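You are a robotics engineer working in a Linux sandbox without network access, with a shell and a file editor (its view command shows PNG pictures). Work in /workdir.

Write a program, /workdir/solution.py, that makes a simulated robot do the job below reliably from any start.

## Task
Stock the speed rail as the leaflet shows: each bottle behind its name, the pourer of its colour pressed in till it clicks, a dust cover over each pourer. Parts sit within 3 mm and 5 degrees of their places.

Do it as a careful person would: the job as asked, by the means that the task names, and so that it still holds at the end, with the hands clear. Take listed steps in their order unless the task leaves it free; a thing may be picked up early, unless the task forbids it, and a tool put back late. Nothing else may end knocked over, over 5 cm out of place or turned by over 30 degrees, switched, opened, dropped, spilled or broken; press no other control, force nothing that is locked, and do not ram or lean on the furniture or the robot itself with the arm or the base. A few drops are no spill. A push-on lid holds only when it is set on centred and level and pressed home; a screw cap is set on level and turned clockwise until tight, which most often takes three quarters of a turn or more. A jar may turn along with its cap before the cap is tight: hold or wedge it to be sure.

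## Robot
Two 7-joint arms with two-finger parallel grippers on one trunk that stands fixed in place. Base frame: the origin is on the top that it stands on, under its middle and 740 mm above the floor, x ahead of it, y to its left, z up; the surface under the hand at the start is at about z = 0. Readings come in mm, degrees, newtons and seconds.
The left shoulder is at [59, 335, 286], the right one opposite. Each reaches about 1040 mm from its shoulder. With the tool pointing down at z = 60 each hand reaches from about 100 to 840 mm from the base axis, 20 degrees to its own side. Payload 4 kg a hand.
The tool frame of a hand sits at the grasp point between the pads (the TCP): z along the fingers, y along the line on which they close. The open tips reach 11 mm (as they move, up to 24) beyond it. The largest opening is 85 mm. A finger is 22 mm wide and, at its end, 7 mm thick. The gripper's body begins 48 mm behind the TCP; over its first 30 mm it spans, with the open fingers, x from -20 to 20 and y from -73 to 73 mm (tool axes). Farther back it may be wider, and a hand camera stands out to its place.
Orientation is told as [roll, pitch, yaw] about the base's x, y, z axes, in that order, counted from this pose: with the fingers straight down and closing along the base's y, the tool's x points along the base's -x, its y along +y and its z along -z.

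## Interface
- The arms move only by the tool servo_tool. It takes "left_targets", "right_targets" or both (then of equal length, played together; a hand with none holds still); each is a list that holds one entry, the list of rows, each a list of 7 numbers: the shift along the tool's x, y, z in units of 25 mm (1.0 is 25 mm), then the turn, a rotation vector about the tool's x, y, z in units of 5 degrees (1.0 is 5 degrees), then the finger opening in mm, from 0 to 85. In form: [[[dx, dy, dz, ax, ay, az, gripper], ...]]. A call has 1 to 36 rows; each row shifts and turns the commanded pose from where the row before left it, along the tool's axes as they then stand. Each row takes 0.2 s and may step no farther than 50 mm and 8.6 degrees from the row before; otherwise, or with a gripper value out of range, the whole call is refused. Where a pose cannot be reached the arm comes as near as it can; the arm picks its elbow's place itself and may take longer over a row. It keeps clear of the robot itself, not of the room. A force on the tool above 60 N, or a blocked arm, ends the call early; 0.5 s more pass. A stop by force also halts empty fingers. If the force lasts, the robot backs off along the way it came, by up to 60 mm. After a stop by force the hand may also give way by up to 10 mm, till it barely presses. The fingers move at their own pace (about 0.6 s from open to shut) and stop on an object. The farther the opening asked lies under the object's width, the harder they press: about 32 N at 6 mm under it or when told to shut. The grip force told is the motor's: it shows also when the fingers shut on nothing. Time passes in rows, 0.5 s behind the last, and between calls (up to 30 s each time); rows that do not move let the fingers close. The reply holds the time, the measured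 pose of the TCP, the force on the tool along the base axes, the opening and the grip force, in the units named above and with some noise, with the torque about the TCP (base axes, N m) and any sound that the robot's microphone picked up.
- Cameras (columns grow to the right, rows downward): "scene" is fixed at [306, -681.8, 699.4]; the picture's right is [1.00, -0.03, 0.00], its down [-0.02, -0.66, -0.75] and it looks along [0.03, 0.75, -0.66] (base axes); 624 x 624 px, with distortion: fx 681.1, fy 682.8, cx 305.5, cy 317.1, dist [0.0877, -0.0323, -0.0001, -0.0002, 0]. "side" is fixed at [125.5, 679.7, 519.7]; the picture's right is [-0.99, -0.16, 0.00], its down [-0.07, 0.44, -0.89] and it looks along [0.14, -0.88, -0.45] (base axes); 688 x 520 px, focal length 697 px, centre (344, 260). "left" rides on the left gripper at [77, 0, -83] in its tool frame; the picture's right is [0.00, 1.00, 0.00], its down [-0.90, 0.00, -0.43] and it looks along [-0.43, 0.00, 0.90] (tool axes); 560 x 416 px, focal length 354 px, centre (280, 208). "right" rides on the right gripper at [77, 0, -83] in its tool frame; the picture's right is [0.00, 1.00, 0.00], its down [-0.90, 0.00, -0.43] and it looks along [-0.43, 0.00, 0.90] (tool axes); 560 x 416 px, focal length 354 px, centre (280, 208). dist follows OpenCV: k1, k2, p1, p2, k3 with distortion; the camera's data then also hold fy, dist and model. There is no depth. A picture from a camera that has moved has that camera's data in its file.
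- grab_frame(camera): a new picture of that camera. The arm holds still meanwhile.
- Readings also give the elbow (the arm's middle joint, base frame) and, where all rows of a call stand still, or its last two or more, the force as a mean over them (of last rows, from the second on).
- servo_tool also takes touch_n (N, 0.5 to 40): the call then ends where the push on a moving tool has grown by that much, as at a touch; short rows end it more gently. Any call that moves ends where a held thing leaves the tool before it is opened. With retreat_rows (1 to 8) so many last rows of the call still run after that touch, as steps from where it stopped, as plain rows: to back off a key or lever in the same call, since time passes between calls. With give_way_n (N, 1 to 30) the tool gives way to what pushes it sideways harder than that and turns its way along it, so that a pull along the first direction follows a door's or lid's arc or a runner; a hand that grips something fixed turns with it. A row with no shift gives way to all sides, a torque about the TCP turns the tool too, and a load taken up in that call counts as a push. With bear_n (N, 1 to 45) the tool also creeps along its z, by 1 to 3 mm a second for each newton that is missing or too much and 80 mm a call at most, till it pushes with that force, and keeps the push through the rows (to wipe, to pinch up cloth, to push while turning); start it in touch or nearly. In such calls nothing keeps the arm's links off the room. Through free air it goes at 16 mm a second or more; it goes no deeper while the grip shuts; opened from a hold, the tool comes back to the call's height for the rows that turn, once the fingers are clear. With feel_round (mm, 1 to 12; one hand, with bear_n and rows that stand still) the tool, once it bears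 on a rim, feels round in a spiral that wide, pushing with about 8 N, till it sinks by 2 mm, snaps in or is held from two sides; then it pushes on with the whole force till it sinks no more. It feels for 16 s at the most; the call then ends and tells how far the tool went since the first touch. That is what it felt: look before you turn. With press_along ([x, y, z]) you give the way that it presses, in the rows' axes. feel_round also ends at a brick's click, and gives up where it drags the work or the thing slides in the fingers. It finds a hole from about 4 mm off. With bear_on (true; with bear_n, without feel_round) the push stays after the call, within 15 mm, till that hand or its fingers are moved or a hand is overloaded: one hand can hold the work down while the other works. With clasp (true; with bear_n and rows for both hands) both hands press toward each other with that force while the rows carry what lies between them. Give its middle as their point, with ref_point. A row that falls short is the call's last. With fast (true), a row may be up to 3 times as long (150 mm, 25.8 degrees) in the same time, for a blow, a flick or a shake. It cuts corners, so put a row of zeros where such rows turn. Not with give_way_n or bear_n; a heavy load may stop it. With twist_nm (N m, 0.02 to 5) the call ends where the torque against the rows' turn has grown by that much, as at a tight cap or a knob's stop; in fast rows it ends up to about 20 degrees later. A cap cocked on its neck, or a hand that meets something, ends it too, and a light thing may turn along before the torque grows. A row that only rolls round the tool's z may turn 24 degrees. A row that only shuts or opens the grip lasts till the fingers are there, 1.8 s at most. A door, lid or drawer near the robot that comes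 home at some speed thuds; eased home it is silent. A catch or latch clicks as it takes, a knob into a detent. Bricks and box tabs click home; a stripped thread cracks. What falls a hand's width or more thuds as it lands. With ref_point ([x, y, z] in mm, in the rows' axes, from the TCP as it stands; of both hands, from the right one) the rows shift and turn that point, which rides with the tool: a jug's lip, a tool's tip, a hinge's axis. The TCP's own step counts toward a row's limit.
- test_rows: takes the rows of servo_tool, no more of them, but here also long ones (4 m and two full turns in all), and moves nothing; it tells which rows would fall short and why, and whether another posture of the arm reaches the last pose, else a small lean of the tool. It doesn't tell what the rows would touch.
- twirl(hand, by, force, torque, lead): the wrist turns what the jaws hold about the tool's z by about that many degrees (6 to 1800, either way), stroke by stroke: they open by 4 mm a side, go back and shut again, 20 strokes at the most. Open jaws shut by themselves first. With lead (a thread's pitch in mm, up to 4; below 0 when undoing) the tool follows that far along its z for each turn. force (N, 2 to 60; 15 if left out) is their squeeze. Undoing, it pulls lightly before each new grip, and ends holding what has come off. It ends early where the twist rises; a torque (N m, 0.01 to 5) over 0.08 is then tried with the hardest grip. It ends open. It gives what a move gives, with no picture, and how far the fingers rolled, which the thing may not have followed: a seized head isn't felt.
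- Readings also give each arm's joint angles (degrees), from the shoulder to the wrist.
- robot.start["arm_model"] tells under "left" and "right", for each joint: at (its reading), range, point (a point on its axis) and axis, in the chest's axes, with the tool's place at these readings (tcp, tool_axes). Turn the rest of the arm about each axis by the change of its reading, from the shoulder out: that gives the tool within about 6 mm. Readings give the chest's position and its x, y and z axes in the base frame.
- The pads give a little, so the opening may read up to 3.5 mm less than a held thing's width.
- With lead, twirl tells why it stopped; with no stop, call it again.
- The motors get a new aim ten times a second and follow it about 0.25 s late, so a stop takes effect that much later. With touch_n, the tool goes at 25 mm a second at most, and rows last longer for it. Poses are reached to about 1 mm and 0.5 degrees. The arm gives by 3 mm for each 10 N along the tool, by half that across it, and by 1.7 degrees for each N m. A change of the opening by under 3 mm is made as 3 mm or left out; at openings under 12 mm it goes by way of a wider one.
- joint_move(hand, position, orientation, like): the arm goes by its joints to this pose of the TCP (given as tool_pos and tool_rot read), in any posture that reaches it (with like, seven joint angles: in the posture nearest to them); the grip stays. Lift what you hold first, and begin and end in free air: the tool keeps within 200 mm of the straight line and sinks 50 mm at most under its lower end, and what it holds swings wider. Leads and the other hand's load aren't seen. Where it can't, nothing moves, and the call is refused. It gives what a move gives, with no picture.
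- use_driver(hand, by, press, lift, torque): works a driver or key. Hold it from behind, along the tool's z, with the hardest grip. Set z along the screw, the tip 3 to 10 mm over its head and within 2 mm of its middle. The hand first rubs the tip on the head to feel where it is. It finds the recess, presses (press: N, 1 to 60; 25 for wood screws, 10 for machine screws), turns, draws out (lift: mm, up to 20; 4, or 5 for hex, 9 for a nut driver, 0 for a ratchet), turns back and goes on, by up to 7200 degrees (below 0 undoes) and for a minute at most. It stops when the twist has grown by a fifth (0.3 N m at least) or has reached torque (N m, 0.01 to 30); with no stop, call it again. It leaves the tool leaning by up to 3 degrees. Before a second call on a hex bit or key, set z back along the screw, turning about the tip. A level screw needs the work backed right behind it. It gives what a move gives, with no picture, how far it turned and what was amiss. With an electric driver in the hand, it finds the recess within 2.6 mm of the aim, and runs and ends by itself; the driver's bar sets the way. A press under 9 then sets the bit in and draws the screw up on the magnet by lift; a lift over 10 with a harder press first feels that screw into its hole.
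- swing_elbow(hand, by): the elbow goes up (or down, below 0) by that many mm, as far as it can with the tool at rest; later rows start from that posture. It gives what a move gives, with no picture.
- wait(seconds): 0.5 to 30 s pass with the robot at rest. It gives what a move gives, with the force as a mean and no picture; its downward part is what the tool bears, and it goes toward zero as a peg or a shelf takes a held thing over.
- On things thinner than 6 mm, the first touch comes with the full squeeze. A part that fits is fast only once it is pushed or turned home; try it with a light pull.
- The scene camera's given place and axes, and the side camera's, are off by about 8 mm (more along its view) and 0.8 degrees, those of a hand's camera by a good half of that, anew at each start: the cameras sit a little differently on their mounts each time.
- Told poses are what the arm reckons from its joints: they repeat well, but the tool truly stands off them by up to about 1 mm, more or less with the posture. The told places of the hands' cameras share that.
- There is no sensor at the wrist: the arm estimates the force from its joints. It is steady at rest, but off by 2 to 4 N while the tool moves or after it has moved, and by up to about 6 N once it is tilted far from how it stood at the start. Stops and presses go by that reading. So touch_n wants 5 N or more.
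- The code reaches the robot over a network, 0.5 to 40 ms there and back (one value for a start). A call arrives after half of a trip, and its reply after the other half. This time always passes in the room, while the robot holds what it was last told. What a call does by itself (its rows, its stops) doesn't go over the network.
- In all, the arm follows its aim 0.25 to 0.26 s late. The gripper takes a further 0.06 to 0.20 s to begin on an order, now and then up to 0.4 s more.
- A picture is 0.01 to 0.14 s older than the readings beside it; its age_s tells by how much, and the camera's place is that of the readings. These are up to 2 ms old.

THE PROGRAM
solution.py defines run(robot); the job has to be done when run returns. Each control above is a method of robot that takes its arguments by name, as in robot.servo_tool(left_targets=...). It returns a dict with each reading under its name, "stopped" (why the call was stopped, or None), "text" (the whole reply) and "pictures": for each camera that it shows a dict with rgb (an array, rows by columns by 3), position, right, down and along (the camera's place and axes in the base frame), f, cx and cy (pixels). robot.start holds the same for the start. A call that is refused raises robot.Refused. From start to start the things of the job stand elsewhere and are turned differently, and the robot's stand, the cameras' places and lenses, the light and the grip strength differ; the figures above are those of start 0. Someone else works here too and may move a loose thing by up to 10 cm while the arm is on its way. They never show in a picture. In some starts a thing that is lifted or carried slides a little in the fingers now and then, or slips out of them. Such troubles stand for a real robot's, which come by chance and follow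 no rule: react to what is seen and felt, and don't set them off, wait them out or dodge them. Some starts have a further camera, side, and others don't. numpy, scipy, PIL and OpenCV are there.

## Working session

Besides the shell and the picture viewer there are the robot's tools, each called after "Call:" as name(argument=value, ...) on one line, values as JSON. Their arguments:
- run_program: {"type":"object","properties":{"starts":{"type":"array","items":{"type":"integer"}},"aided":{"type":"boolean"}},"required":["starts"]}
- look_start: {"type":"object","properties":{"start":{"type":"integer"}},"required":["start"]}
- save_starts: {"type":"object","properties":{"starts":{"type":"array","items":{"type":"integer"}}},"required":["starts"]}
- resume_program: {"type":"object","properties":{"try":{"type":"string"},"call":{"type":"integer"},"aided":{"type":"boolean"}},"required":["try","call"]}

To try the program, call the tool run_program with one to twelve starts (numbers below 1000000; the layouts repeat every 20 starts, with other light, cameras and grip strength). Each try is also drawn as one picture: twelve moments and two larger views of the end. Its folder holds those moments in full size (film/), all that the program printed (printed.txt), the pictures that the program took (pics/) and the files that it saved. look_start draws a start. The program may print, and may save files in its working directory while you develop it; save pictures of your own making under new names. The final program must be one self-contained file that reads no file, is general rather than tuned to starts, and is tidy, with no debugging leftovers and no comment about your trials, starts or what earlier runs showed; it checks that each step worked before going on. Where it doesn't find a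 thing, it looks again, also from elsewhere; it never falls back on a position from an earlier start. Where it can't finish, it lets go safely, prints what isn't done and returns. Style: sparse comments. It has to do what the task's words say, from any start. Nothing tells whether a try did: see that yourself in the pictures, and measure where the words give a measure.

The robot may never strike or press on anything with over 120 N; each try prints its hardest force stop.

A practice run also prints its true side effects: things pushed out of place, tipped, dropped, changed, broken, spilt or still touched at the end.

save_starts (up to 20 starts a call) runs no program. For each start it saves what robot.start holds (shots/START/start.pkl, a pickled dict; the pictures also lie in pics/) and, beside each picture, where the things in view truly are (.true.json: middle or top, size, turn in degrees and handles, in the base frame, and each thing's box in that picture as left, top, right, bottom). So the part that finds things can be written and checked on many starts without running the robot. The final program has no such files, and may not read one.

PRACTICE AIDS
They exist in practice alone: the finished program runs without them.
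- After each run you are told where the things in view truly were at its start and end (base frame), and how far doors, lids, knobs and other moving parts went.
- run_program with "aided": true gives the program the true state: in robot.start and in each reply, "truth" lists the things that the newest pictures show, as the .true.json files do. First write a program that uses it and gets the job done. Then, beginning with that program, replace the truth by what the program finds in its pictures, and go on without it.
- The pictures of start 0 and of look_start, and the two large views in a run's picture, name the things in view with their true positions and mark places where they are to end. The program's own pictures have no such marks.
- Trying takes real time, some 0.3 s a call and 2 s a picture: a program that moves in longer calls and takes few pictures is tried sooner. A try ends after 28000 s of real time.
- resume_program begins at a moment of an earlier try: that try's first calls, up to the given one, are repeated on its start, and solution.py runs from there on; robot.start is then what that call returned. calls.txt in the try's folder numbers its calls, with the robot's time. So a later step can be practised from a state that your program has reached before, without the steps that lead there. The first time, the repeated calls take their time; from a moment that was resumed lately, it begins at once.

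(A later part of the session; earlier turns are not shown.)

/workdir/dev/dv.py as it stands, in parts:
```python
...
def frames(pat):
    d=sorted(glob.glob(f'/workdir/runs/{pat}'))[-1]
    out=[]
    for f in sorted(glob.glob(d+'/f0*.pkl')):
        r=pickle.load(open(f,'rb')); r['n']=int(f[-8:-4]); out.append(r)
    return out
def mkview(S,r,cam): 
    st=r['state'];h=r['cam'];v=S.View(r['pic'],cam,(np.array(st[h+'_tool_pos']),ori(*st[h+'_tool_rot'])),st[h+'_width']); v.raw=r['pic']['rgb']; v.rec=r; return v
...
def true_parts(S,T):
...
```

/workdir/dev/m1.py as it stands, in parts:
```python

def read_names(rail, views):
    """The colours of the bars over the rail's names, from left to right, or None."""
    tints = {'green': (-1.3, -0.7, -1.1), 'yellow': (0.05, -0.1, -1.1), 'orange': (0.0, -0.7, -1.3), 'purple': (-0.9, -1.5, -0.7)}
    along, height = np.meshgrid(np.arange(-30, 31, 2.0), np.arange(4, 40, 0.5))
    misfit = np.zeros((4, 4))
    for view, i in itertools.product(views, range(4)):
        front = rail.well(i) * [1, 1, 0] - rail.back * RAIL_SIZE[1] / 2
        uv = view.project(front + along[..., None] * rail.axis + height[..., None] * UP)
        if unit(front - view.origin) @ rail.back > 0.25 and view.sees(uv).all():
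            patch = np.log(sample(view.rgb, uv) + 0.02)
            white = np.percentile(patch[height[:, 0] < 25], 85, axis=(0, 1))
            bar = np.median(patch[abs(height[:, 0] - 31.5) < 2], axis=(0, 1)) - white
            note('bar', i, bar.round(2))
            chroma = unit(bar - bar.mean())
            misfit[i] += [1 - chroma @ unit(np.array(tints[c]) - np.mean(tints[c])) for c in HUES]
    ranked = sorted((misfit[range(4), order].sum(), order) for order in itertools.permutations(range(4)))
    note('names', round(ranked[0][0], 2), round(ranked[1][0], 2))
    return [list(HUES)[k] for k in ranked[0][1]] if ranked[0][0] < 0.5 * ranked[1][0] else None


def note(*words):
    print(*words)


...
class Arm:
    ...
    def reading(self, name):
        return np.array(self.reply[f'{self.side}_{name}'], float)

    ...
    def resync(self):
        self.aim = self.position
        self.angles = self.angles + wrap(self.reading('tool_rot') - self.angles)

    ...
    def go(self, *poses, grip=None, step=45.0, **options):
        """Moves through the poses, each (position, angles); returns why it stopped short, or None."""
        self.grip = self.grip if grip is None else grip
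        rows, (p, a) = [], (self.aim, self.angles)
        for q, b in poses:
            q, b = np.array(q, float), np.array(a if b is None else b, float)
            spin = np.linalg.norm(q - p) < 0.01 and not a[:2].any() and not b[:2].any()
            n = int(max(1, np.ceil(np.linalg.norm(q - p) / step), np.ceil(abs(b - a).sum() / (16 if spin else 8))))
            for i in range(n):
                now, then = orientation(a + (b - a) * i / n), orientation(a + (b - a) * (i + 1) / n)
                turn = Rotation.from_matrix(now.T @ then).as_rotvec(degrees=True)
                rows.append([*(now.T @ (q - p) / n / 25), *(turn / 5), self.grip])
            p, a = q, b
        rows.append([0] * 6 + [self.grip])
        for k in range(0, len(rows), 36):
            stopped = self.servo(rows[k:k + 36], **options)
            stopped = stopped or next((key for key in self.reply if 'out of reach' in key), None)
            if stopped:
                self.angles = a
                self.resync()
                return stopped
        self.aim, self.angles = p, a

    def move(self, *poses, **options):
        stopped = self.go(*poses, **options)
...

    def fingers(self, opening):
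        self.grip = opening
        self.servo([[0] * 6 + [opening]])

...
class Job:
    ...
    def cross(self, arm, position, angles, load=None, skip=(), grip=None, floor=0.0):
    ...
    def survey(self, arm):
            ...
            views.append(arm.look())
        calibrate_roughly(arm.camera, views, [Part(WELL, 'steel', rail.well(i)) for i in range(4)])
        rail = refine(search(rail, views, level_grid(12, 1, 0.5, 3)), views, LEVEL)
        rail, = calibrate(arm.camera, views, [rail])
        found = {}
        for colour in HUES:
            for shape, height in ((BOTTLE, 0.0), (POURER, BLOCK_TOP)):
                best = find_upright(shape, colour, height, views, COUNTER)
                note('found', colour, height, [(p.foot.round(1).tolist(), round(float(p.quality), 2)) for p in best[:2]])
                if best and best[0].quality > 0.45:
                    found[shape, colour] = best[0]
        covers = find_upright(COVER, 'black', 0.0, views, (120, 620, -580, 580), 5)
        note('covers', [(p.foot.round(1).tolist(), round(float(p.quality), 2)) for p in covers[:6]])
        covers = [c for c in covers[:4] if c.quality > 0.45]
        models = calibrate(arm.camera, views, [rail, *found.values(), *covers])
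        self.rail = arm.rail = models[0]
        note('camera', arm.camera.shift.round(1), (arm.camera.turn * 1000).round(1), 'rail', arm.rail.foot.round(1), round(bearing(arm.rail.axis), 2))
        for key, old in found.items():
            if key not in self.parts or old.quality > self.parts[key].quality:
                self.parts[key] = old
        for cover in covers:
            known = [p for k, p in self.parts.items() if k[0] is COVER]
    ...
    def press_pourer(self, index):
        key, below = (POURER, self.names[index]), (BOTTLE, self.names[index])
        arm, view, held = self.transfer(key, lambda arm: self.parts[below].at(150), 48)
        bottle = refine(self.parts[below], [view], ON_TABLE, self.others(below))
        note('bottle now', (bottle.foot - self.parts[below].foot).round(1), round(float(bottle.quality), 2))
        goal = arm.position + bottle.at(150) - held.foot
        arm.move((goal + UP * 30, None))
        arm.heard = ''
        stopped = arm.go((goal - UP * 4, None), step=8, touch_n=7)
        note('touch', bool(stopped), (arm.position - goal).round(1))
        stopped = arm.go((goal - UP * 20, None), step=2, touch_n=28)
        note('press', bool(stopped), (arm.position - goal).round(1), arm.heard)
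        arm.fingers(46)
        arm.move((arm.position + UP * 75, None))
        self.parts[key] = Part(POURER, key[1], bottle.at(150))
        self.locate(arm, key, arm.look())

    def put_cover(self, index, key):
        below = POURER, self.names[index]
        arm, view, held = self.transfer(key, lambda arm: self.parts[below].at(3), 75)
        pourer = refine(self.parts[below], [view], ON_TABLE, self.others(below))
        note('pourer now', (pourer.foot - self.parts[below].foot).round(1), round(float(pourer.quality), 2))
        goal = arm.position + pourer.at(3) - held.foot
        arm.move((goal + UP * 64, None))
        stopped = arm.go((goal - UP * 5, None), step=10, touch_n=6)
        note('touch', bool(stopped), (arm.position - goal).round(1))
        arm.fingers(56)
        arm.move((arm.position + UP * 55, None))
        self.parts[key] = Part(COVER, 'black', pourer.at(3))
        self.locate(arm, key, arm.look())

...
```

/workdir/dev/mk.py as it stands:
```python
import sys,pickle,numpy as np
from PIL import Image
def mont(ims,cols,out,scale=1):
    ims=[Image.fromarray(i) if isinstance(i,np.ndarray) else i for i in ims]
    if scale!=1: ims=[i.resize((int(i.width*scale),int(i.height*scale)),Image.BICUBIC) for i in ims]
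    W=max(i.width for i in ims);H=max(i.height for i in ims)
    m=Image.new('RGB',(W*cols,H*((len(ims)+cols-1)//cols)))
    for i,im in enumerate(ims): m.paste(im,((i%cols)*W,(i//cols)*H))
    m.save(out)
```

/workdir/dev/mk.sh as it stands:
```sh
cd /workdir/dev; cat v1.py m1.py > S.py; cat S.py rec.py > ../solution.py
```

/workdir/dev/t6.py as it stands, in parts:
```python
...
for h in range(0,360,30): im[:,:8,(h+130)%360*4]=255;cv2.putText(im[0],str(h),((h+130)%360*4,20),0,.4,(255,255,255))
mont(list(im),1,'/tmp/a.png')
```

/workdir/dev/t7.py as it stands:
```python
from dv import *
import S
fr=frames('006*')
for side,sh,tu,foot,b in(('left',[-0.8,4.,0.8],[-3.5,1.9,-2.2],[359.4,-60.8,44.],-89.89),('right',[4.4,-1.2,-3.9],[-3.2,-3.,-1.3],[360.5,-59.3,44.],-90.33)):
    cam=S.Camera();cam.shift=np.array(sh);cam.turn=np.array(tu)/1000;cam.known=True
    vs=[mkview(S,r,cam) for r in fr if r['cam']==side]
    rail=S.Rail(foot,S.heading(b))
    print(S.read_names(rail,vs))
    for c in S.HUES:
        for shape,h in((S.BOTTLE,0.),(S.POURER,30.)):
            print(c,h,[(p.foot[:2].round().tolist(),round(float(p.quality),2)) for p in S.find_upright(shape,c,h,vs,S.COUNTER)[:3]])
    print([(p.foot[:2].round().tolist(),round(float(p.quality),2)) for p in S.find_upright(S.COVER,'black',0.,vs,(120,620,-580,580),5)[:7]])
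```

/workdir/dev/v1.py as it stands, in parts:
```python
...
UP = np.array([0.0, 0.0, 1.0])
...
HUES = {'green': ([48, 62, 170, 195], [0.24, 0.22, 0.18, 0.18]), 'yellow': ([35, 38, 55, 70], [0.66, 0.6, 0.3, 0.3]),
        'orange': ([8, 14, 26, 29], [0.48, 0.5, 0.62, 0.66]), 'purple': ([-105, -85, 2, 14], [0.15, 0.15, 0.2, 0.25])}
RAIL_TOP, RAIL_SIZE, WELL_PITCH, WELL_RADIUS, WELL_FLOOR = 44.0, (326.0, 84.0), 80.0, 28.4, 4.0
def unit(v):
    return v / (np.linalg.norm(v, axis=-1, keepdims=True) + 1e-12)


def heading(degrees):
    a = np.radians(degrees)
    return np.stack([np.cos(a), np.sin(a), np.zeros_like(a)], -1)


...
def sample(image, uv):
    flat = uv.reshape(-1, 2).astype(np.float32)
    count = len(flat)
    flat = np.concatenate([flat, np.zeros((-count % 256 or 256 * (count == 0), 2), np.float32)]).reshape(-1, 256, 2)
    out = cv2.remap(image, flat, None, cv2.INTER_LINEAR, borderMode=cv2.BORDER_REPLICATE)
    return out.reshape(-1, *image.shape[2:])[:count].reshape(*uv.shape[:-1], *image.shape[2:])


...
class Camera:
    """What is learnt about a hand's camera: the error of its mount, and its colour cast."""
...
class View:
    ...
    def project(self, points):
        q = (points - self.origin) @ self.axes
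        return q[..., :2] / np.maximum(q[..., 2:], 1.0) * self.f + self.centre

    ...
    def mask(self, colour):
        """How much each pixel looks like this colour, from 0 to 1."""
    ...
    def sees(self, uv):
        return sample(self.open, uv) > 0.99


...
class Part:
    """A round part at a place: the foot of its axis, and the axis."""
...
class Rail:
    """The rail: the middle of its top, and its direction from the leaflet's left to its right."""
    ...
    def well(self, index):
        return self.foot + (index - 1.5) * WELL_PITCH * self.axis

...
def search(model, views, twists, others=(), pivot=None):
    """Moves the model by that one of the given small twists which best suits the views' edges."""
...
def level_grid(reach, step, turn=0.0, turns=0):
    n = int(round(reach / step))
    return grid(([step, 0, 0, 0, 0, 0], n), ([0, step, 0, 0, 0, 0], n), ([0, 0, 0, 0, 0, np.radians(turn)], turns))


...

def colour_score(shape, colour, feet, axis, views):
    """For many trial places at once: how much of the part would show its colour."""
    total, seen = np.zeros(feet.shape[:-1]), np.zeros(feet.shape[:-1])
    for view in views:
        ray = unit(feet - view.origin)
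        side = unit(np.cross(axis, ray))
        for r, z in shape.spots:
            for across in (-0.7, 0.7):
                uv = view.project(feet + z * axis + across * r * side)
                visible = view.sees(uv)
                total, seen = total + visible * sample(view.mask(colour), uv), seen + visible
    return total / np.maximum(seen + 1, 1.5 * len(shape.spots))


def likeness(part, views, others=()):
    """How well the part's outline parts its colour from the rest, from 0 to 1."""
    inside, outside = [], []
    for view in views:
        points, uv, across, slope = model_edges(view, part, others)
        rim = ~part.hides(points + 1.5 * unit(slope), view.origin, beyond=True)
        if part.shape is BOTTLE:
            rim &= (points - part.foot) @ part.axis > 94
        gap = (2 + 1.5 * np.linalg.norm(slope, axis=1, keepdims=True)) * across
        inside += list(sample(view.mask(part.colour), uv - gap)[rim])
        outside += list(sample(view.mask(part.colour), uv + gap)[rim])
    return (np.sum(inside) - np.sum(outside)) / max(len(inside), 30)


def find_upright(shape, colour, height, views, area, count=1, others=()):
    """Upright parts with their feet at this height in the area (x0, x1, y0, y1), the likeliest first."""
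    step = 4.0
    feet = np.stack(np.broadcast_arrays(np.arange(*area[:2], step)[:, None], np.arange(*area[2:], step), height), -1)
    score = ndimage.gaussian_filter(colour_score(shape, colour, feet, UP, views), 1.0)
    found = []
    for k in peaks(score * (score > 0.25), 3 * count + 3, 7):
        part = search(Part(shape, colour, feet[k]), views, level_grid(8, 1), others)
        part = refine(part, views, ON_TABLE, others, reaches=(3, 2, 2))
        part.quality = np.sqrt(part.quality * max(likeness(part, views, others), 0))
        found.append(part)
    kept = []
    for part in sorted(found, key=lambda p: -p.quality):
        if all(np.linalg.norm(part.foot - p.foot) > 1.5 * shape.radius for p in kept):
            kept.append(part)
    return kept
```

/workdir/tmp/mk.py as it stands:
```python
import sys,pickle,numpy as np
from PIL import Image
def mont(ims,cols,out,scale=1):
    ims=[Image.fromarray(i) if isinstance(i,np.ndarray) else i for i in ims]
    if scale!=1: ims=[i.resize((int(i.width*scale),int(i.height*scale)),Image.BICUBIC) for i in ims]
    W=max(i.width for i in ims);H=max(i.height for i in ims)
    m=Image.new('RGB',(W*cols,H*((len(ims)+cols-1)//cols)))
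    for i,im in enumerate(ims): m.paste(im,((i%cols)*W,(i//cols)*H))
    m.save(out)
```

```bash
cd /workdir/dev; python - <<'E'
s=open('m1.py').read()
old=s[s.index("def read_names"):s.index("def note")]
new='''def read_names(rail, views):
    """The colours of the bars over the rail's names, from left to right, or None."""
    tints = np.array([(-0.9, -0.7, -0.9), (0.05, -0.05, -0.65), (-0.05, -0.55, -0.9), (-0.55, -0.8, -0.5)])
    along, height = np.meshgrid(np.arange(-30, 31, 2.0), np.arange(28, 36, 0.5))
    bars = [[], [], [], []]
    for view, i in itertools.product(views, range(4)):
        front = rail.well(i) * [1, 1, 0] - rail.back * RAIL_SIZE[1] / 2
        uv = view.project(front + along[..., None] * rail.axis + height[..., None] * UP)
        if unit(front - view.origin) @ rail.back > 0.25 and view.sees(uv).all():
            bars[i].append(np.median(np.log(sample(view.rgb, uv) + 0.02), axis=(0, 1)))
    if not all(bars):
        return None
    seen, known = ((v - v.mean(0)) @ (np.eye(3) - 0.27) for v in (np.array([np.mean(b, 0) for b in bars]), tints))
    match = seen @ known.T / np.linalg.norm(seen) / np.linalg.norm(known)
    score, order = max((match[range(4), order].sum(), order) for order in itertools.permutations(range(4)))
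    note('names', round(score, 2))
    return [list(HUES)[k] for k in order] if score > 0.85 else None


'''
s=s.replace(old,new)
s=s.replace("note('found', colour, height, [(p.foot.round(1).tolist(), round(float(p.quality), 2)) for p in best[:2]])\n                ","")
s=s.replace("        note('covers', [(p.foot.round(1).tolist(), round(float(p.quality), 2)) for p in covers[:6]])\n","")
s=s.replace("""def note(*words):
    print(*words)""","""def note(*words):
    print(*words, file=open('notes.log', 'a'))""")
open('m1.py','w').write(s)
E
sh mk.sh; python t7.py | grep "^\['"; cat notes.log; rm notes.log
```

```text
['green', 'yellow', 'orange', 'purple']
['green', 'yellow', 'orange', 'purple']
names 0.99
names 0.96
```

Call:
run_program(starts=[0], aided=true)

```text
start 0: the program ran to its end; ended at 86 s after 54 calls; force stops 0; side effects: none; picture: runs/007_start0/film.png
truly, at the start (base frame, mm): green house bottle middle [403.0, -329.0, 75.0], turned -120.0 degrees; dust cover middle [453.0, 99.0, 32.0], turned -67.0 degrees; yellow house bottle middle [291.0, 208.0, 75.0], turned -131.0 degrees; dust cover middle [445.0, -39.0, 32.0], turned -82.0 degrees; orange house bottle middle [309.0, -335.0, 75.0], turned 83.0 degrees; dust cover middle [450.0, -109.0, 32.0], turned -112.0 degrees; purple house bottle middle [374.0, 238.0, 75.0], turned -179.0 degrees; dust cover middle [480.0, -205.0, 32.0], turned -108.0 degrees; green pourer middle [226.0, -46.0, 49.0], turned -53.0 degrees; yellow pourer middle [233.0, 86.0, 49.0], turned 12.0 degrees; orange pourer middle [222.0, -112.0, 49.0], turned 77.0 degrees; purple pourer middle [229.0, 20.0, 49.0], turned 142.0 degrees; purple straw middle [415.0, 325.0, 88.0], turned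 -90.0 degrees; purple straw middle [370.0, 325.0, 88.0], turned -90.0 degrees; purple straw middle [325.0, 325.0, 88.0], turned -90.0 degrees; straw block middle [370.0, 325.0, 24.0], turned 0.0 degrees
truly, at the end (base frame, mm): green house bottle middle [361.0, 59.0, 79.0], turned -125.0 degrees; dust cover middle [453.0, 99.0, 32.0], turned -67.0 degrees; yellow house bottle middle [291.0, 208.0, 75.0], turned -131.0 degrees; dust cover middle [445.0, -39.0, 32.0], turned -82.0 degrees; orange house bottle middle [309.0, -335.0, 75.0], turned 83.0 degrees; dust cover middle [450.0, -109.0, 32.0], turned -112.0 degrees; purple house bottle middle [374.0, 238.0, 75.0], turned -179.0 degrees; dust cover middle [480.0, -205.0, 32.0], turned -108.0 degrees; green pourer middle [226.0, -46.0, 49.0], turned -53.0 degrees; yellow pourer middle [233.0, 86.0, 49.0], turned 12.0 degrees; orange pourer middle [222.0, -112.0, 49.0], turned 77.0 degrees; purple pourer middle [229.0, 20.0, 49.0], turned 142.0 degrees; purple straw middle [325.0, 325.0, 88.0], turned -90.0 degrees; purple straw middle [370.0, 325.0, 88.0], turned -90.0 degrees; purple straw middle [415.0, 325.0, 88.0], turned -90.0 degrees; ice cone middle [480.0, 430.0, 54.0], turned 50.0 degrees
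Not done: not found
```

```bash
cd /workdir/dev; cat ../runs/007*/notes.log; tail -n +26 ../runs/007*/calls.log | cut -c1-170; cat > t4.py <<'E'
from dv import *
fr=frames(sys.argv[1]); a,b=int(sys.argv[2]),int(sys.argv[3])
ims=[]
for r in fr:
    if a<=r['n']<=b:
        im=r['pic']['rgb'].copy(); cv2.putText(im,f"{r['n']} {r['cam']}",(4,18),0,.6,(255,0,0),2); ims.append(im)
mont(ims,min(4,len(ims)),'/tmp/a.png',float(sys.argv[4]) if len(sys.argv)>4 else .75)
E
python t4.py 007* 26 99
```

```text
camera [-0.4  3.8  0.9] [-3.9  1.1 -1.9] rail [359.3 -60.8  44. ] -89.96
names 0.99
camera [ 4.6 -1.2 -4.1] [-3.5 -3.5 -0.3] rail [360.4 -59.3  44. ] -90.41
['green', 'yellow', 'orange', 'purple'] 12
== stock_bottle 0 call 25
plan (np.float64(6.123233995736766e-16), 'right', 0, np.float64(-90.0), np.float64(-90.0))
locate [([403.9, -325.6, 0.0], 0.45)]
grasped 26.9 [ 0.5 -2.7  2.1] 0.1 0.59
carried 26.2 [ 0.7  0.1 -0.2] 0.1 0.67
rail now [-0.6  0.3  0. ] 0.78
set True [ 1.4 -0.4  2.7]
locate []
== stock_bottle 2 call 38
plan (np.float64(6.123233995736766e-16), 'right', 0, np.float64(-90.0), np.float64(-90.0))
locate []
locate [([309.4, -334.4, 0.0], 0.87)]
plan (np.float64(6.123233995736766e-16), 'right', 0, np.float64(-90.0), np.float64(-90.0))
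locate []
locate [([309.7, -334.2, 0.0], 0.85)]
plan (np.float64(6.123233995736766e-16), 'right', 0, np.float64(-90.0), np.float64(-90.0))
locate []
locate [([309.6, -334.2, 0.0], 0.87)]
plan (np.float64(6.123233995736766e-16), 'right', 0, np.float64(-90.0), np.float64(-90.0))
locate []
locate [([309.8, -334.2, 0.0], 0.87)]
26 t=56.6 servo r [403.1, -331.2, 194.0] [0.1, -0.2, -90.1] F[0.3, 1.0, 0.5] w49.3/0.1 ez676 j7 65  
27 pic right
28 t=57.6 servo r [404.2, -325.5, 178.9] [0.1, -0.2, -90.1] F[0.6, 0.3, 1.2] w49.3/0.1 ez671 j7 62  
29 t=59.6 servo r [404.5, -326.1, 146.7] [0.1, -0.2, -90.1] F[0.2, 0.1, 1.0] w49.3/0.0 ez662 j7 58  
30 t=61.2 servo r [404.4, -326.1, 146.7] [0.1, -0.2, -90.1] F[-0.3, 0.1, 1.1] w26.9/31.9 ez662 j7 58  
31 pic right
32 t=64.4 servo r [363.5, 60.4, 210.2] [0.1, -0.2, -90.0] F[0.1, 0.0, -3.8] w26.2/31.6 ez619 j7 14  
33 pic right
34 t=65.6 servo r [363.0, 62.0, 193.5] [0.1, -0.2, -90.1] F[0.6, 0.3, -2.9] w26.2/31.7 ez614 j7 13  
35 t=68.2 servo r [362.0, 62.3, 151.5] [-0.1, 0.0, -90.1] F[-1.2, 1.1, -1.6] w26.2/31.6 ez601 j7 11 stopped in row 6 (right hand): the force on the tool changed by as muc
36 t=69.1 servo r [363.3, 62.5, 151.4] [-0.1, -0.5, -90.1] F[0.0, 0.1, 1.1] w49.9/0.0 ez600 j7 11  
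37 t=70.2 servo r [363.1, 62.4, 201.5] [-0.1, -0.5, -90.1] F[0.5, 0.3, 0.6] w49.9/0.1 ez616 j7 14  
38 pic right
39 t=73.9 servo r [307.2, -335.6, 196.5] [0.1, -0.3, -90.0] F[0.9, 0.7, 1.6] w49.9/0.0 ez706 j7 87  
40 pic right
41 t=75.3 servo r [306.9, -334.4, 332.2] [0.2, -0.3, -90.0] F[-0.1, 0.8, -0.1] w84.8/0.2 ez696 j7 107  
42 pic right
43 t=77.6 servo r [308.7, -334.3, 197.4] [0.1, -0.3, -90.0] F[0.3, 0.5, 1.4] w48.6/0.0 ez706 j7 86  
44 pic right
45 t=79.0 servo r [309.3, -333.1, 332.0] [0.2, -0.3, -90.0] F[0.5, 0.7, 0.1] w84.8/0.1 ez696 j7 106  
46 pic right
47 t=81.0 servo r [309.5, -333.9, 196.9] [0.0, -0.3, -90.0] F[0.0, 0.6, 1.1] w48.6/0.1 ez706 j7 86  
48 pic right
49 t=82.4 servo r [309.1, -333.2, 332.4] [0.2, -0.3, -90.0] F[0.1, 0.4, -1.1] w84.8/0.1 ez697 j7 105  
50 pic right
51 t=84.4 servo r [309.4, -333.4, 197.0] [0.0, -0.3, -90.0] F[1.1, 0.8, 0.6] w48.6/0.0 ez706 j7 86  
52 pic right
53 t=85.8 servo r [309.1, -332.6, 331.9] [0.1, -0.3, -90.0] F[-0.1, -0.5, -0.1] w84.8/0.0 ez698 j7 104  
54 pic right
```

View /tmp/a.png

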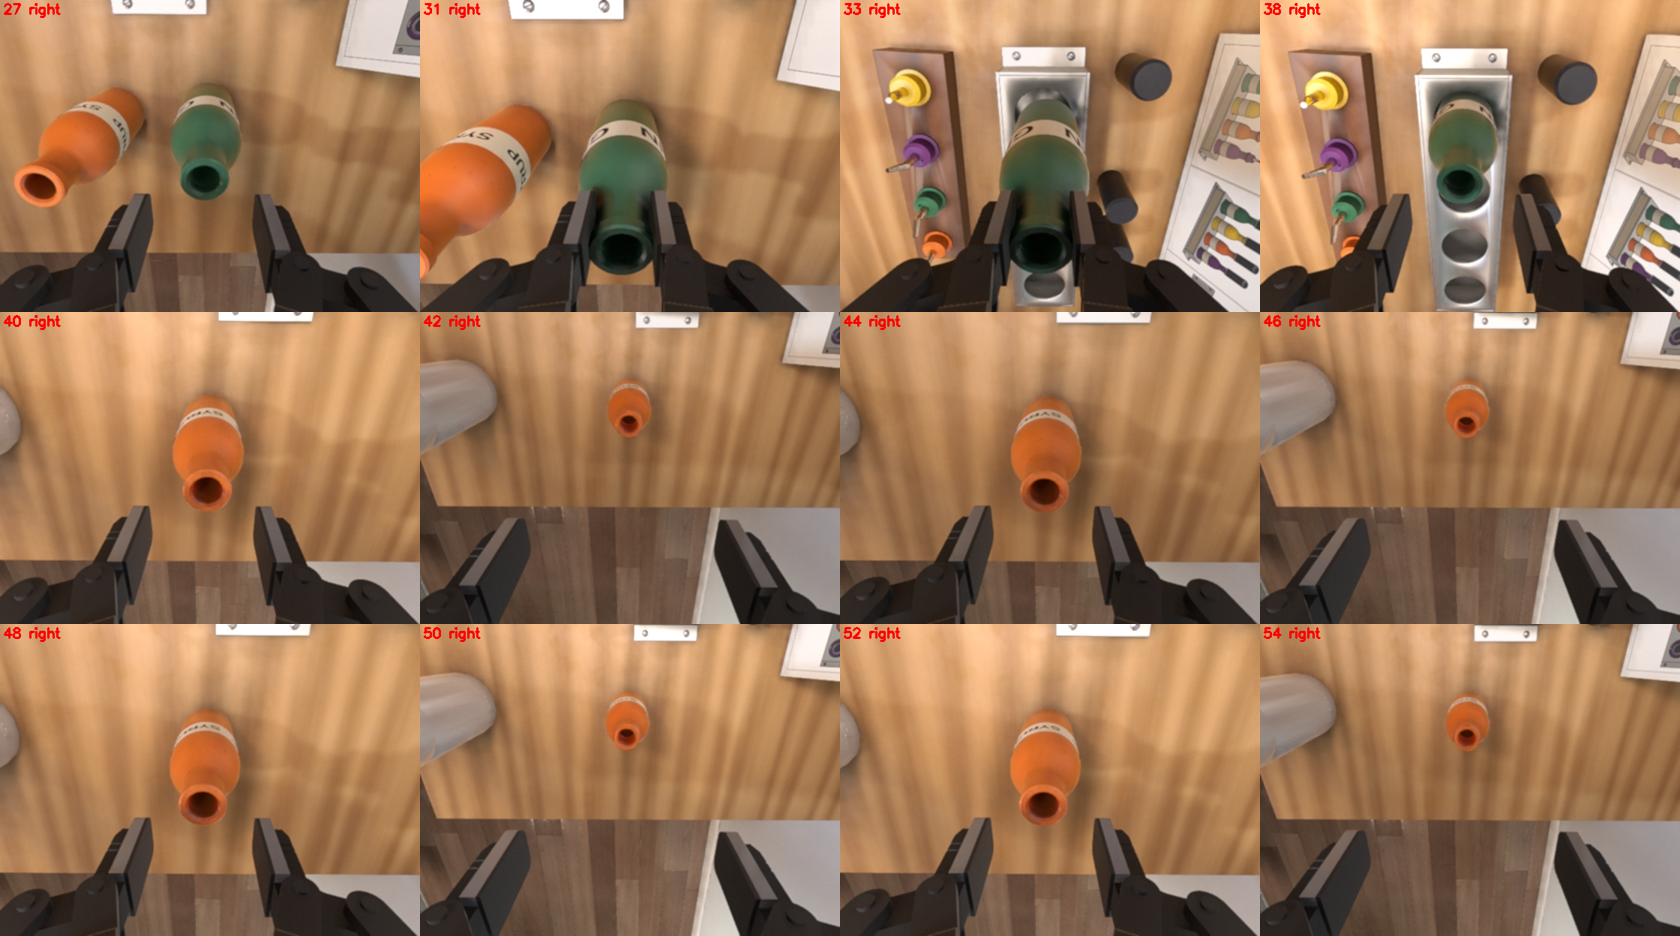

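```bash
cd /workdir/dev; python - <<'E'
s=open('v1.py').read()
old=s[s.index("def colour_score"):s.index("def likeness")]
new='''def colour_score(shape, colour, feet, axis, views):
    """For many trial places at once: how much of the part, and how little beside it, would show its colour."""
    total, seen = np.zeros(feet.shape[:-1]), np.zeros(feet.shape[:-1])
    for view in views:
        side = unit(np.cross(axis, feet - view.origin))
        for (r, z), way in itertools.product(shape.spots, (-1, 1)):
            inner, outer = (view.project(feet + z * axis + way * across * side) for across in (0.75 * r, shape.radius + 4))
            visible = view.sees(inner)
            total += visible * sample(view.mask(colour), inner) * (1 - 0.6 * sample(view.mask(colour), outer))
            seen += visible
    return total / np.maximum(seen + 1, 1.5 * len(shape.spots))


'''
s=s.replace(old,new)
s=s.replace("""        part = search(Part(shape, colour, feet[k]), views, level_grid(8, 1), others)
""","""        part = search(Part(shape, colour, feet[k]), views, level_grid(18, 1), others)
        part = search(part, views, level_grid(4, 0.5), others)
""")
open('v1.py','w').write(s)
s=open('m1.py').read()
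s=s.replace("""        self.aim, self.angles = p, a

""","""        self.angles = a
        self.resync()

""")
open('m1.py','w').write(s)
E
sh mk.sh; cat > t8.py <<'E'
from dv import *
import S,re
def cams_of(run):
    d=sorted(glob.glob(f'/workdir/runs/{run}'))[-1]; out={}
    for h,l in zip(('left','right'),[l for l in open(d+'/notes.log') if l.startswith('camera')]):
        x=[float(a) for a in re.findall(r'-?\d+\.?\d*',l)]
        c=S.Camera();c.shift=np.array(x[:3]);c.turn=np.array(x[3:6])/1000;c.known=True;c.rail=S.Rail(x[6:9],S.heading(x[9]));out[h]=c
    return out
if __name__=='__main__':
  fr=frames(sys.argv[1]);cams=cams_of(sys.argv[1])
  for r in fr:
    v=mkview(S,r,cams[r['cam']])
    if r['n'] not in map(int,sys.argv[2:]):continue
    for p in true_parts(S,r['truth']):
        if np.linalg.norm((p.foot-v.tool[0])[:2])<20:
            x,y,z=p.foot;t=time.time()
            f=S.find_upright(p.shape,p.colour,z,[v],(x-130,x+130,y-130,y+130),2)
            print(r['n'],p.colour,[((q.foot-p.foot)[:2].round(1).tolist(),round(float(q.quality),2)) for q in f[:3]],round(time.time()-t,2))
E
python t8.py 007* 27 38 40 42 44
```

```text
27 green [([1.0, 0.1], 0.82)] 0.04
38 green [([0.4, 1.0], 0.73), ([-59.6, -70.9], 0.0)] 0.09
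40 orange [([0.6, 0.6], 0.8)] 0.04
42 orange [([0.4, 0.6], 0.86)] 0.04
44 orange [([0.9, 0.6], 0.81)] 0.04
```

```bash
cd /workdir/dev; python - <<'E'
s=open('m1.py').read()
s=s.replace("""    def fingers(self, opening):""","""    def relieve(self):
        \"\"\"Backs off till the hand barely presses down.\"\"\"
        for _ in range(3):
            push = self.reading('wrist_force')[2]
            if push > 5:
                self.go((self.aim + UP * (push - 2) / 2.5, None))

    def fingers(self, opening):""")
s=s.replace("""        arm.fingers(46)
""","""        arm.relieve()
        arm.fingers(46)
""")
s=s.replace("""        arm.fingers(56)
""","""        arm.relieve()
        arm.fingers(56)
""")
open('m1.py','w').write(s)
E
sh mk.sh
```

```text
(no output)
```

Call:
run_program(starts=[0], aided=true)

```text
start 0: the program ran to its end; ended at 291 s after 191 calls; force stops 0; side effects: none; picture: runs/008_start0/film.png
truly, at the start (base frame, mm): green house bottle middle [403.0, -329.0, 75.0], turned -120.0 degrees; dust cover middle [453.0, 99.0, 32.0], turned -67.0 degrees; yellow house bottle middle [291.0, 208.0, 75.0], turned -131.0 degrees; dust cover middle [445.0, -39.0, 32.0], turned -82.0 degrees; orange house bottle middle [309.0, -335.0, 75.0], turned 83.0 degrees; dust cover middle [450.0, -109.0, 32.0], turned -112.0 degrees; purple house bottle middle [374.0, 238.0, 75.0], turned -179.0 degrees; dust cover middle [480.0, -205.0, 32.0], turned -108.0 degrees; green pourer middle [226.0, -46.0, 49.0], turned -53.0 degrees; yellow pourer middle [233.0, 86.0, 49.0], turned 12.0 degrees; orange pourer middle [222.0, -112.0, 49.0], turned 77.0 degrees; purple pourer middle [229.0, 20.0, 49.0], turned 142.0 degrees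; purple straw middle [415.0, 325.0, 88.0], turned -90.0 degrees; purple straw middle [370.0, 325.0, 88.0], turned -90.0 degrees; purple straw middle [325.0, 325.0, 88.0], turned -90.0 degrees; straw block middle [370.0, 325.0, 24.0], turned 0.0 degrees
truly, at the end (base frame, mm): green house bottle middle [360.0, 61.0, 79.0], turned -126.0 degrees; dust cover middle [359.0, 61.0, 189.0], turned -68.0 degrees; yellow house bottle middle [359.0, -19.0, 79.0], turned -126.0 degrees; dust cover middle [359.0, -19.0, 189.0], turned -82.0 degrees; orange house bottle middle [359.0, -100.0, 79.0], turned 89.0 degrees; dust cover middle [359.0, -100.0, 189.0], turned -113.0 degrees; purple house bottle middle [359.0, -180.0, 79.0], turned -179.0 degrees; dust cover middle [359.0, -179.0, 189.0], turned -108.0 degrees; green pourer middle [360.0, 61.0, 173.0], turned -53.0 degrees; yellow pourer middle [359.0, -19.0, 173.0], turned 4.0 degrees; orange pourer middle [359.0, -100.0, 173.0], turned 78.0 degrees; purple pourer middle [359.0, -180.0, 173.0], turned 143.0 degrees; purple straw middle [325.0, 325.0, 88.0], turned -90.0 degrees; purple straw middle [370.0, 325.0, 88.0], turned -90.0 degrees; purple straw middle [415.0, 325.0, 88.0], turned -90.0 degrees; ice cone middle [300.0, 430.0, 54.0], turned -90.0 degrees
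```

```bash
cd /workdir/dev; cat ../runs/008*/notes.log | sed 's/np.float64//g' | cut -c1-110 | awk '/^==/{printf "\n"}{printf "%s | ",$0}' | cut -c1-520; echo; grep -n -B4 -A5 snap ../runs/008*/calls.log | head -24 | cut -c1-150; awk '{for(i=1;i<=NF;i++) if($i~/^ez/) print substr($i,3)}' ../runs/008*/calls.log | sort -n | head -3
```

```text
camera [-0.6  3.9  0.8] [-3.6  1.3 -2.1] rail [359.4 -60.7  44. ] -89.93 | names 0.98 | camera [ 4.7 -0.6 -3.7] [-2.5 -4.6  2.2] rail [360.2 -59.4  44. ] -90.54 | ['green', 'yellow', 'orange', 'purple'] 12 | 
== stock_bottle 0 call 25 | plan ((6.123233995736766e-16), 'right', 0, (-90.0), (-90.0)) | locate [([404.2, -329.5, 0.0], 0.84)] | grasped 26.9 [0.1 0.8 1.8] 0.3 0.67 | carried 25.9 [ 0.5  5.  -4.6] 1.8 0.78 | rail now [-0.6  0.1  0. ] 0.96 | set True [-0.   0.8  3. ] | locate [([361.2, 61.7, 4.0], 0.69)] | 
== stock_bottle 2 call 38 | plan ((6.123233995736766e-16), 'right', 0, (-90.0), (-90.0)) | locate [([309.7, -334.9, 0.0], 0.83)] | grasped 27.2 [0.3 1.  2.3] 0.2 0.78 | carried 26.2 [ 0.6  0.9 -0.7] 0.2 0.78 | rail now [0.4 0.7 0. ] 0.61 | set True [-0.9  0.3  1.9] | locate [([359.3, -100.2, 4.0], 0.77)] | 
== stock_bottle 1 call 51 | plan ((3.0000000000000004), 'left', 0, (90.0), (90.0)) | locate [([290.6, 207.5, 0.0], 0.85)] | grasped 26.9 [-0.2 -0.3  1.2] 0.2 0.87 | carried 25.9 [-0.6 -3.1 -0.6] 1.3 0.86 | rail now [-0.1  0.   0. ] 0.52 | set True [ 0.3 -0.6  1. ] | locate [([359.0, -19.7, 4.0], 0.84)] | 
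== stock_bottle 3 call 65 | plan ((4.707055075890163), 'left', 0, (90.0), (90.0)) | locate [([373.4, 238.1, 0.0], 0.66)] | grasped 27.5 [0.1 0.  0.8] 0.3 0.69 | carried 27.5 [-0.7 -1.1  0.1] 0.3 0.86 | rail now [-0.5  0.1  0. ] 0.46 | set True [-0.6  0.1  1.1] | locate [([359.1, -180.8, 4.0], 0.64)] | 
== press_pourer 0 call 78 | plan ((2.0), 'left', 0, (60.0), (60.0)) | locate [([225.3, -46.9, 30.0], 0.78)] | grasped 28.2 [ 0.3  1.1 -1.3] 1.1 0.74 | carried 28.2 [-0.2  0.4  0.4] 0.4 0.62 | bottle now [ 0.1 -0.4  0. ] 0.55 | touch True [-0.5 -0.4  0.6] | press True [-0.6 -0.4 -2.5] snap | locate [] | 
== press_pourer 1 call 92 | plan ((2.0), 'left', 0, (60.0), (60.0)) | locate [([232.0, 84.9, 30.0], 0.79)] | grasped 28.2 [ 0.7  0.6 -0.5] 1.2 0.69 | carried 27.5 [ 0.1  0.2 -3. ] 0.9 0.76 | bottle now [0.  0.1 0. ] 0.82 | touch True [-0.3  0.2  0.3] | press True [ 0.1 -1.  -3.9] snap | locate [([358.7, -19.5, 154.0], 0.73)] | 
== press_pourer 2 call 106 | plan ((1.5), 'left', 0, (45.0), (45.0)) | locate [([221.7, -113.2, 30.0], 0.83)] | grasped 27.5 [-1.5 -2.2  2.8] 3.2 0.63 | carried 27.5 [ 3.2  2.9 -4.2] 0.7 0.67 | bottle now [-1.2 -1.1  0. ] 0.84 | touch True [ 0.6  0.6 -0.1] | press True [ 0.8 -0.4 -1.8] snap | locate [] | 
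== press_pourer 3 call 120 | plan ((4.5), 'right', 0, (-45.0), (-45.0)) | locate [([230.0, 20.7, 30.0], 0.74)] | grasped 27.5 [ 1.4 -0.5 -1.2] 0.5 0.54 | carried 27.5 [-0.1  0.4  0.7] 0.4 0.55 | bottle now [1.1 1.3 0. ] 0.58 | touch True [1.1 0.2 1.1] | press True [ 1.3 -0.5 -1.2] snap | locate [] | 
== put_cover 0 call 135 | plan ((25.829673743036544), 'left', 0, (75.0), (75.0)) | locate [([452.6, 98.2, 0.0], 0.65)] | grasped 35.2 [-0.4  0.  -0.8] 0.8 0.59 | carried 35.2 [-0.2 -0.3  0.2] 1.0 0.86 | pourer now [1.  0.2 0. ] 0.42 | touch True [ 0.6 -0.3 15. ] | locate [([358.6, 60.7, 157.0], 0.94)] | 
== put_cover 1 call 149 | plan ((36.00348844121052), 'left', 0, (120.0), (120.0)) | locate [([444.4, -39.4, 0.0], 0.69)] | grasped 35.2 [ 3.5 -6.4  4.3] 3.4 0.39 | carried 35.2 [-4.7  6.5 -4.9] 0.5 0.71 | pourer now [0.1 0.4 0. ] 0.89 | touch True [-0.4 -0.2 -0.4] | locate [([358.3, -19.7, 157.0], 0.8)] | 
== put_cover 2 call 162 | plan ((31.503111565931533), 'right', 0, (-135.0), (-135.0)) | locate [([449.5, -109.0, 0.0], 0.55)] | grasped 35.2 [0.6 0.4 0.6] 0.9 0.57 | carried 35.2 [-0.1 -0.1  0.2] 0.5 0.75 | pourer now [0.7 1.3 0. ] 0.75 | touch True [0.9 0.5 1.1] | locate [([358.7, -100.0, 157.0], 0.72)] | 
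== put_cover 3 call 176 | plan ((16.293747737011422), 'right', 0, (-45.0), (-45.0)) | locate [([480.9, -204.4, 0.0], 0.43)] | grasped 35.5 [ 0.6  0.2 -1.2] 2.9 0.48 | carried 35.5 [-0.   0.6  1.6] 0.5 0.75 | pourer now [-0.2  0.8  0. ] 0.48 | touch True [ 0.6 -0.   0.6] | locate [([361.0, -179.3, 157.0], 0.79)] | 

85-85 t=140.1 servo l [362.2, 62.0, 229.5] [0.1, 0.1, 60.0] F[-1.2, -0.6, -0.4] w28.2/31.8 ez622 j7 41  
86-86 pic left
87-87 t=141.2 servo l [360.9, 59.8, 212.8] [0.1, 0.1, 60.0] F[0.1, 0.8, -1.1] w28.2/31.7 ez618 j7 40  
88-88 t=143.3 servo l [360.5, 59.7, 184.0] [0.1, 0.2, 60.0] F[-2.4, -1.5, 0.6] w28.2/32.0 ez610 j7 38 stopped in row 6 (left hand): the force on the t
89:89 t=145.7 servo l [360.4, 59.7, 180.9] [0.3, 0.0, 60.0] F[-2.5, 0.4, 2.0] w28.2/32.4 ez610 j7 38 stopped in row 10 (left hand): the force on the t
90-90 t=146.8 servo l [360.4, 60.0, 180.9] [0.0, 0.4, 60.0] F[-1.2, -0.8, 0.0] w46.4/0.0 ez610 j7 38  
91-91 t=147.9 servo l [360.0, 60.7, 255.8] [0.1, 0.1, 60.0] F[0.0, 0.1, 0.9] w46.4/0.1 ez634 j7 43  
92-92 pic left
93-93 t=150.0 servo l [231.7, 85.7, 135.1] [0.2, 0.0, 60.0] F[-0.1, 1.5, 1.4] w49.6/0.0 ez649 j7 22  
94-94 pic left
--
99-99 t=158.3 servo l [359.5, -19.5, 230.4] [-0.4, 0.0, 60.1] F[0.1, -0.1, -1.6] w27.5/32.0 ez611 j7 37  
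100-100 pic left
101-101 t=159.3 servo l [357.8, -21.0, 215.4] [-0.4, 0.0, 60.1] F[0.6, 0.1, 0.1] w27.5/32.2 ez607 j7 36  
102-102 t=161.4 servo l [357.7, -20.8, 185.5] [-0.3, 0.0, 60.1] F[0.6, 0.8, 2.3] w27.5/31.3 ez598 j7 34 stopped in row 6 (left hand): the force on the
103:103 t=164.2 servo l [358.1, -22.0, 181.3] [-0.6, -0.2, 60.2] F[-0.1, 0.0, 1.6] w27.5/31.7 ez598 j7 34 stopped in row 12 (left hand): the force on 
104-104 t=165.3 servo l [358.1, -22.0, 181.2] [-0.6, -0.2, 60.2] F[0.3, -1.0, 0.6] w46.4/0.1 ez598 j7 34  
105-105 t=166.4 servo l [357.9, -21.8, 256.2] [-0.6, -0.1, 60.2] F[0.7, 0.2, 0.5] w46.4/0.0 ez622 j7 39  
106-106 pic left
107-107 t=168.6 servo l [221.3, -112.8, 134.4] [0.1, 0.0, 45.1] F[0.4, -0.2, 0.9] w49.3/0.0 ez570 j7 26  
108-108 pic left
--
113-113 t=176.5 servo l [359.3, -99.8, 230.0] [-0.2, -0.2, 45.0] F[-0.1, 0.7, -0.7] w27.5/31.8 ez575 j7 49  
114-114 pic left
527
527
537
```

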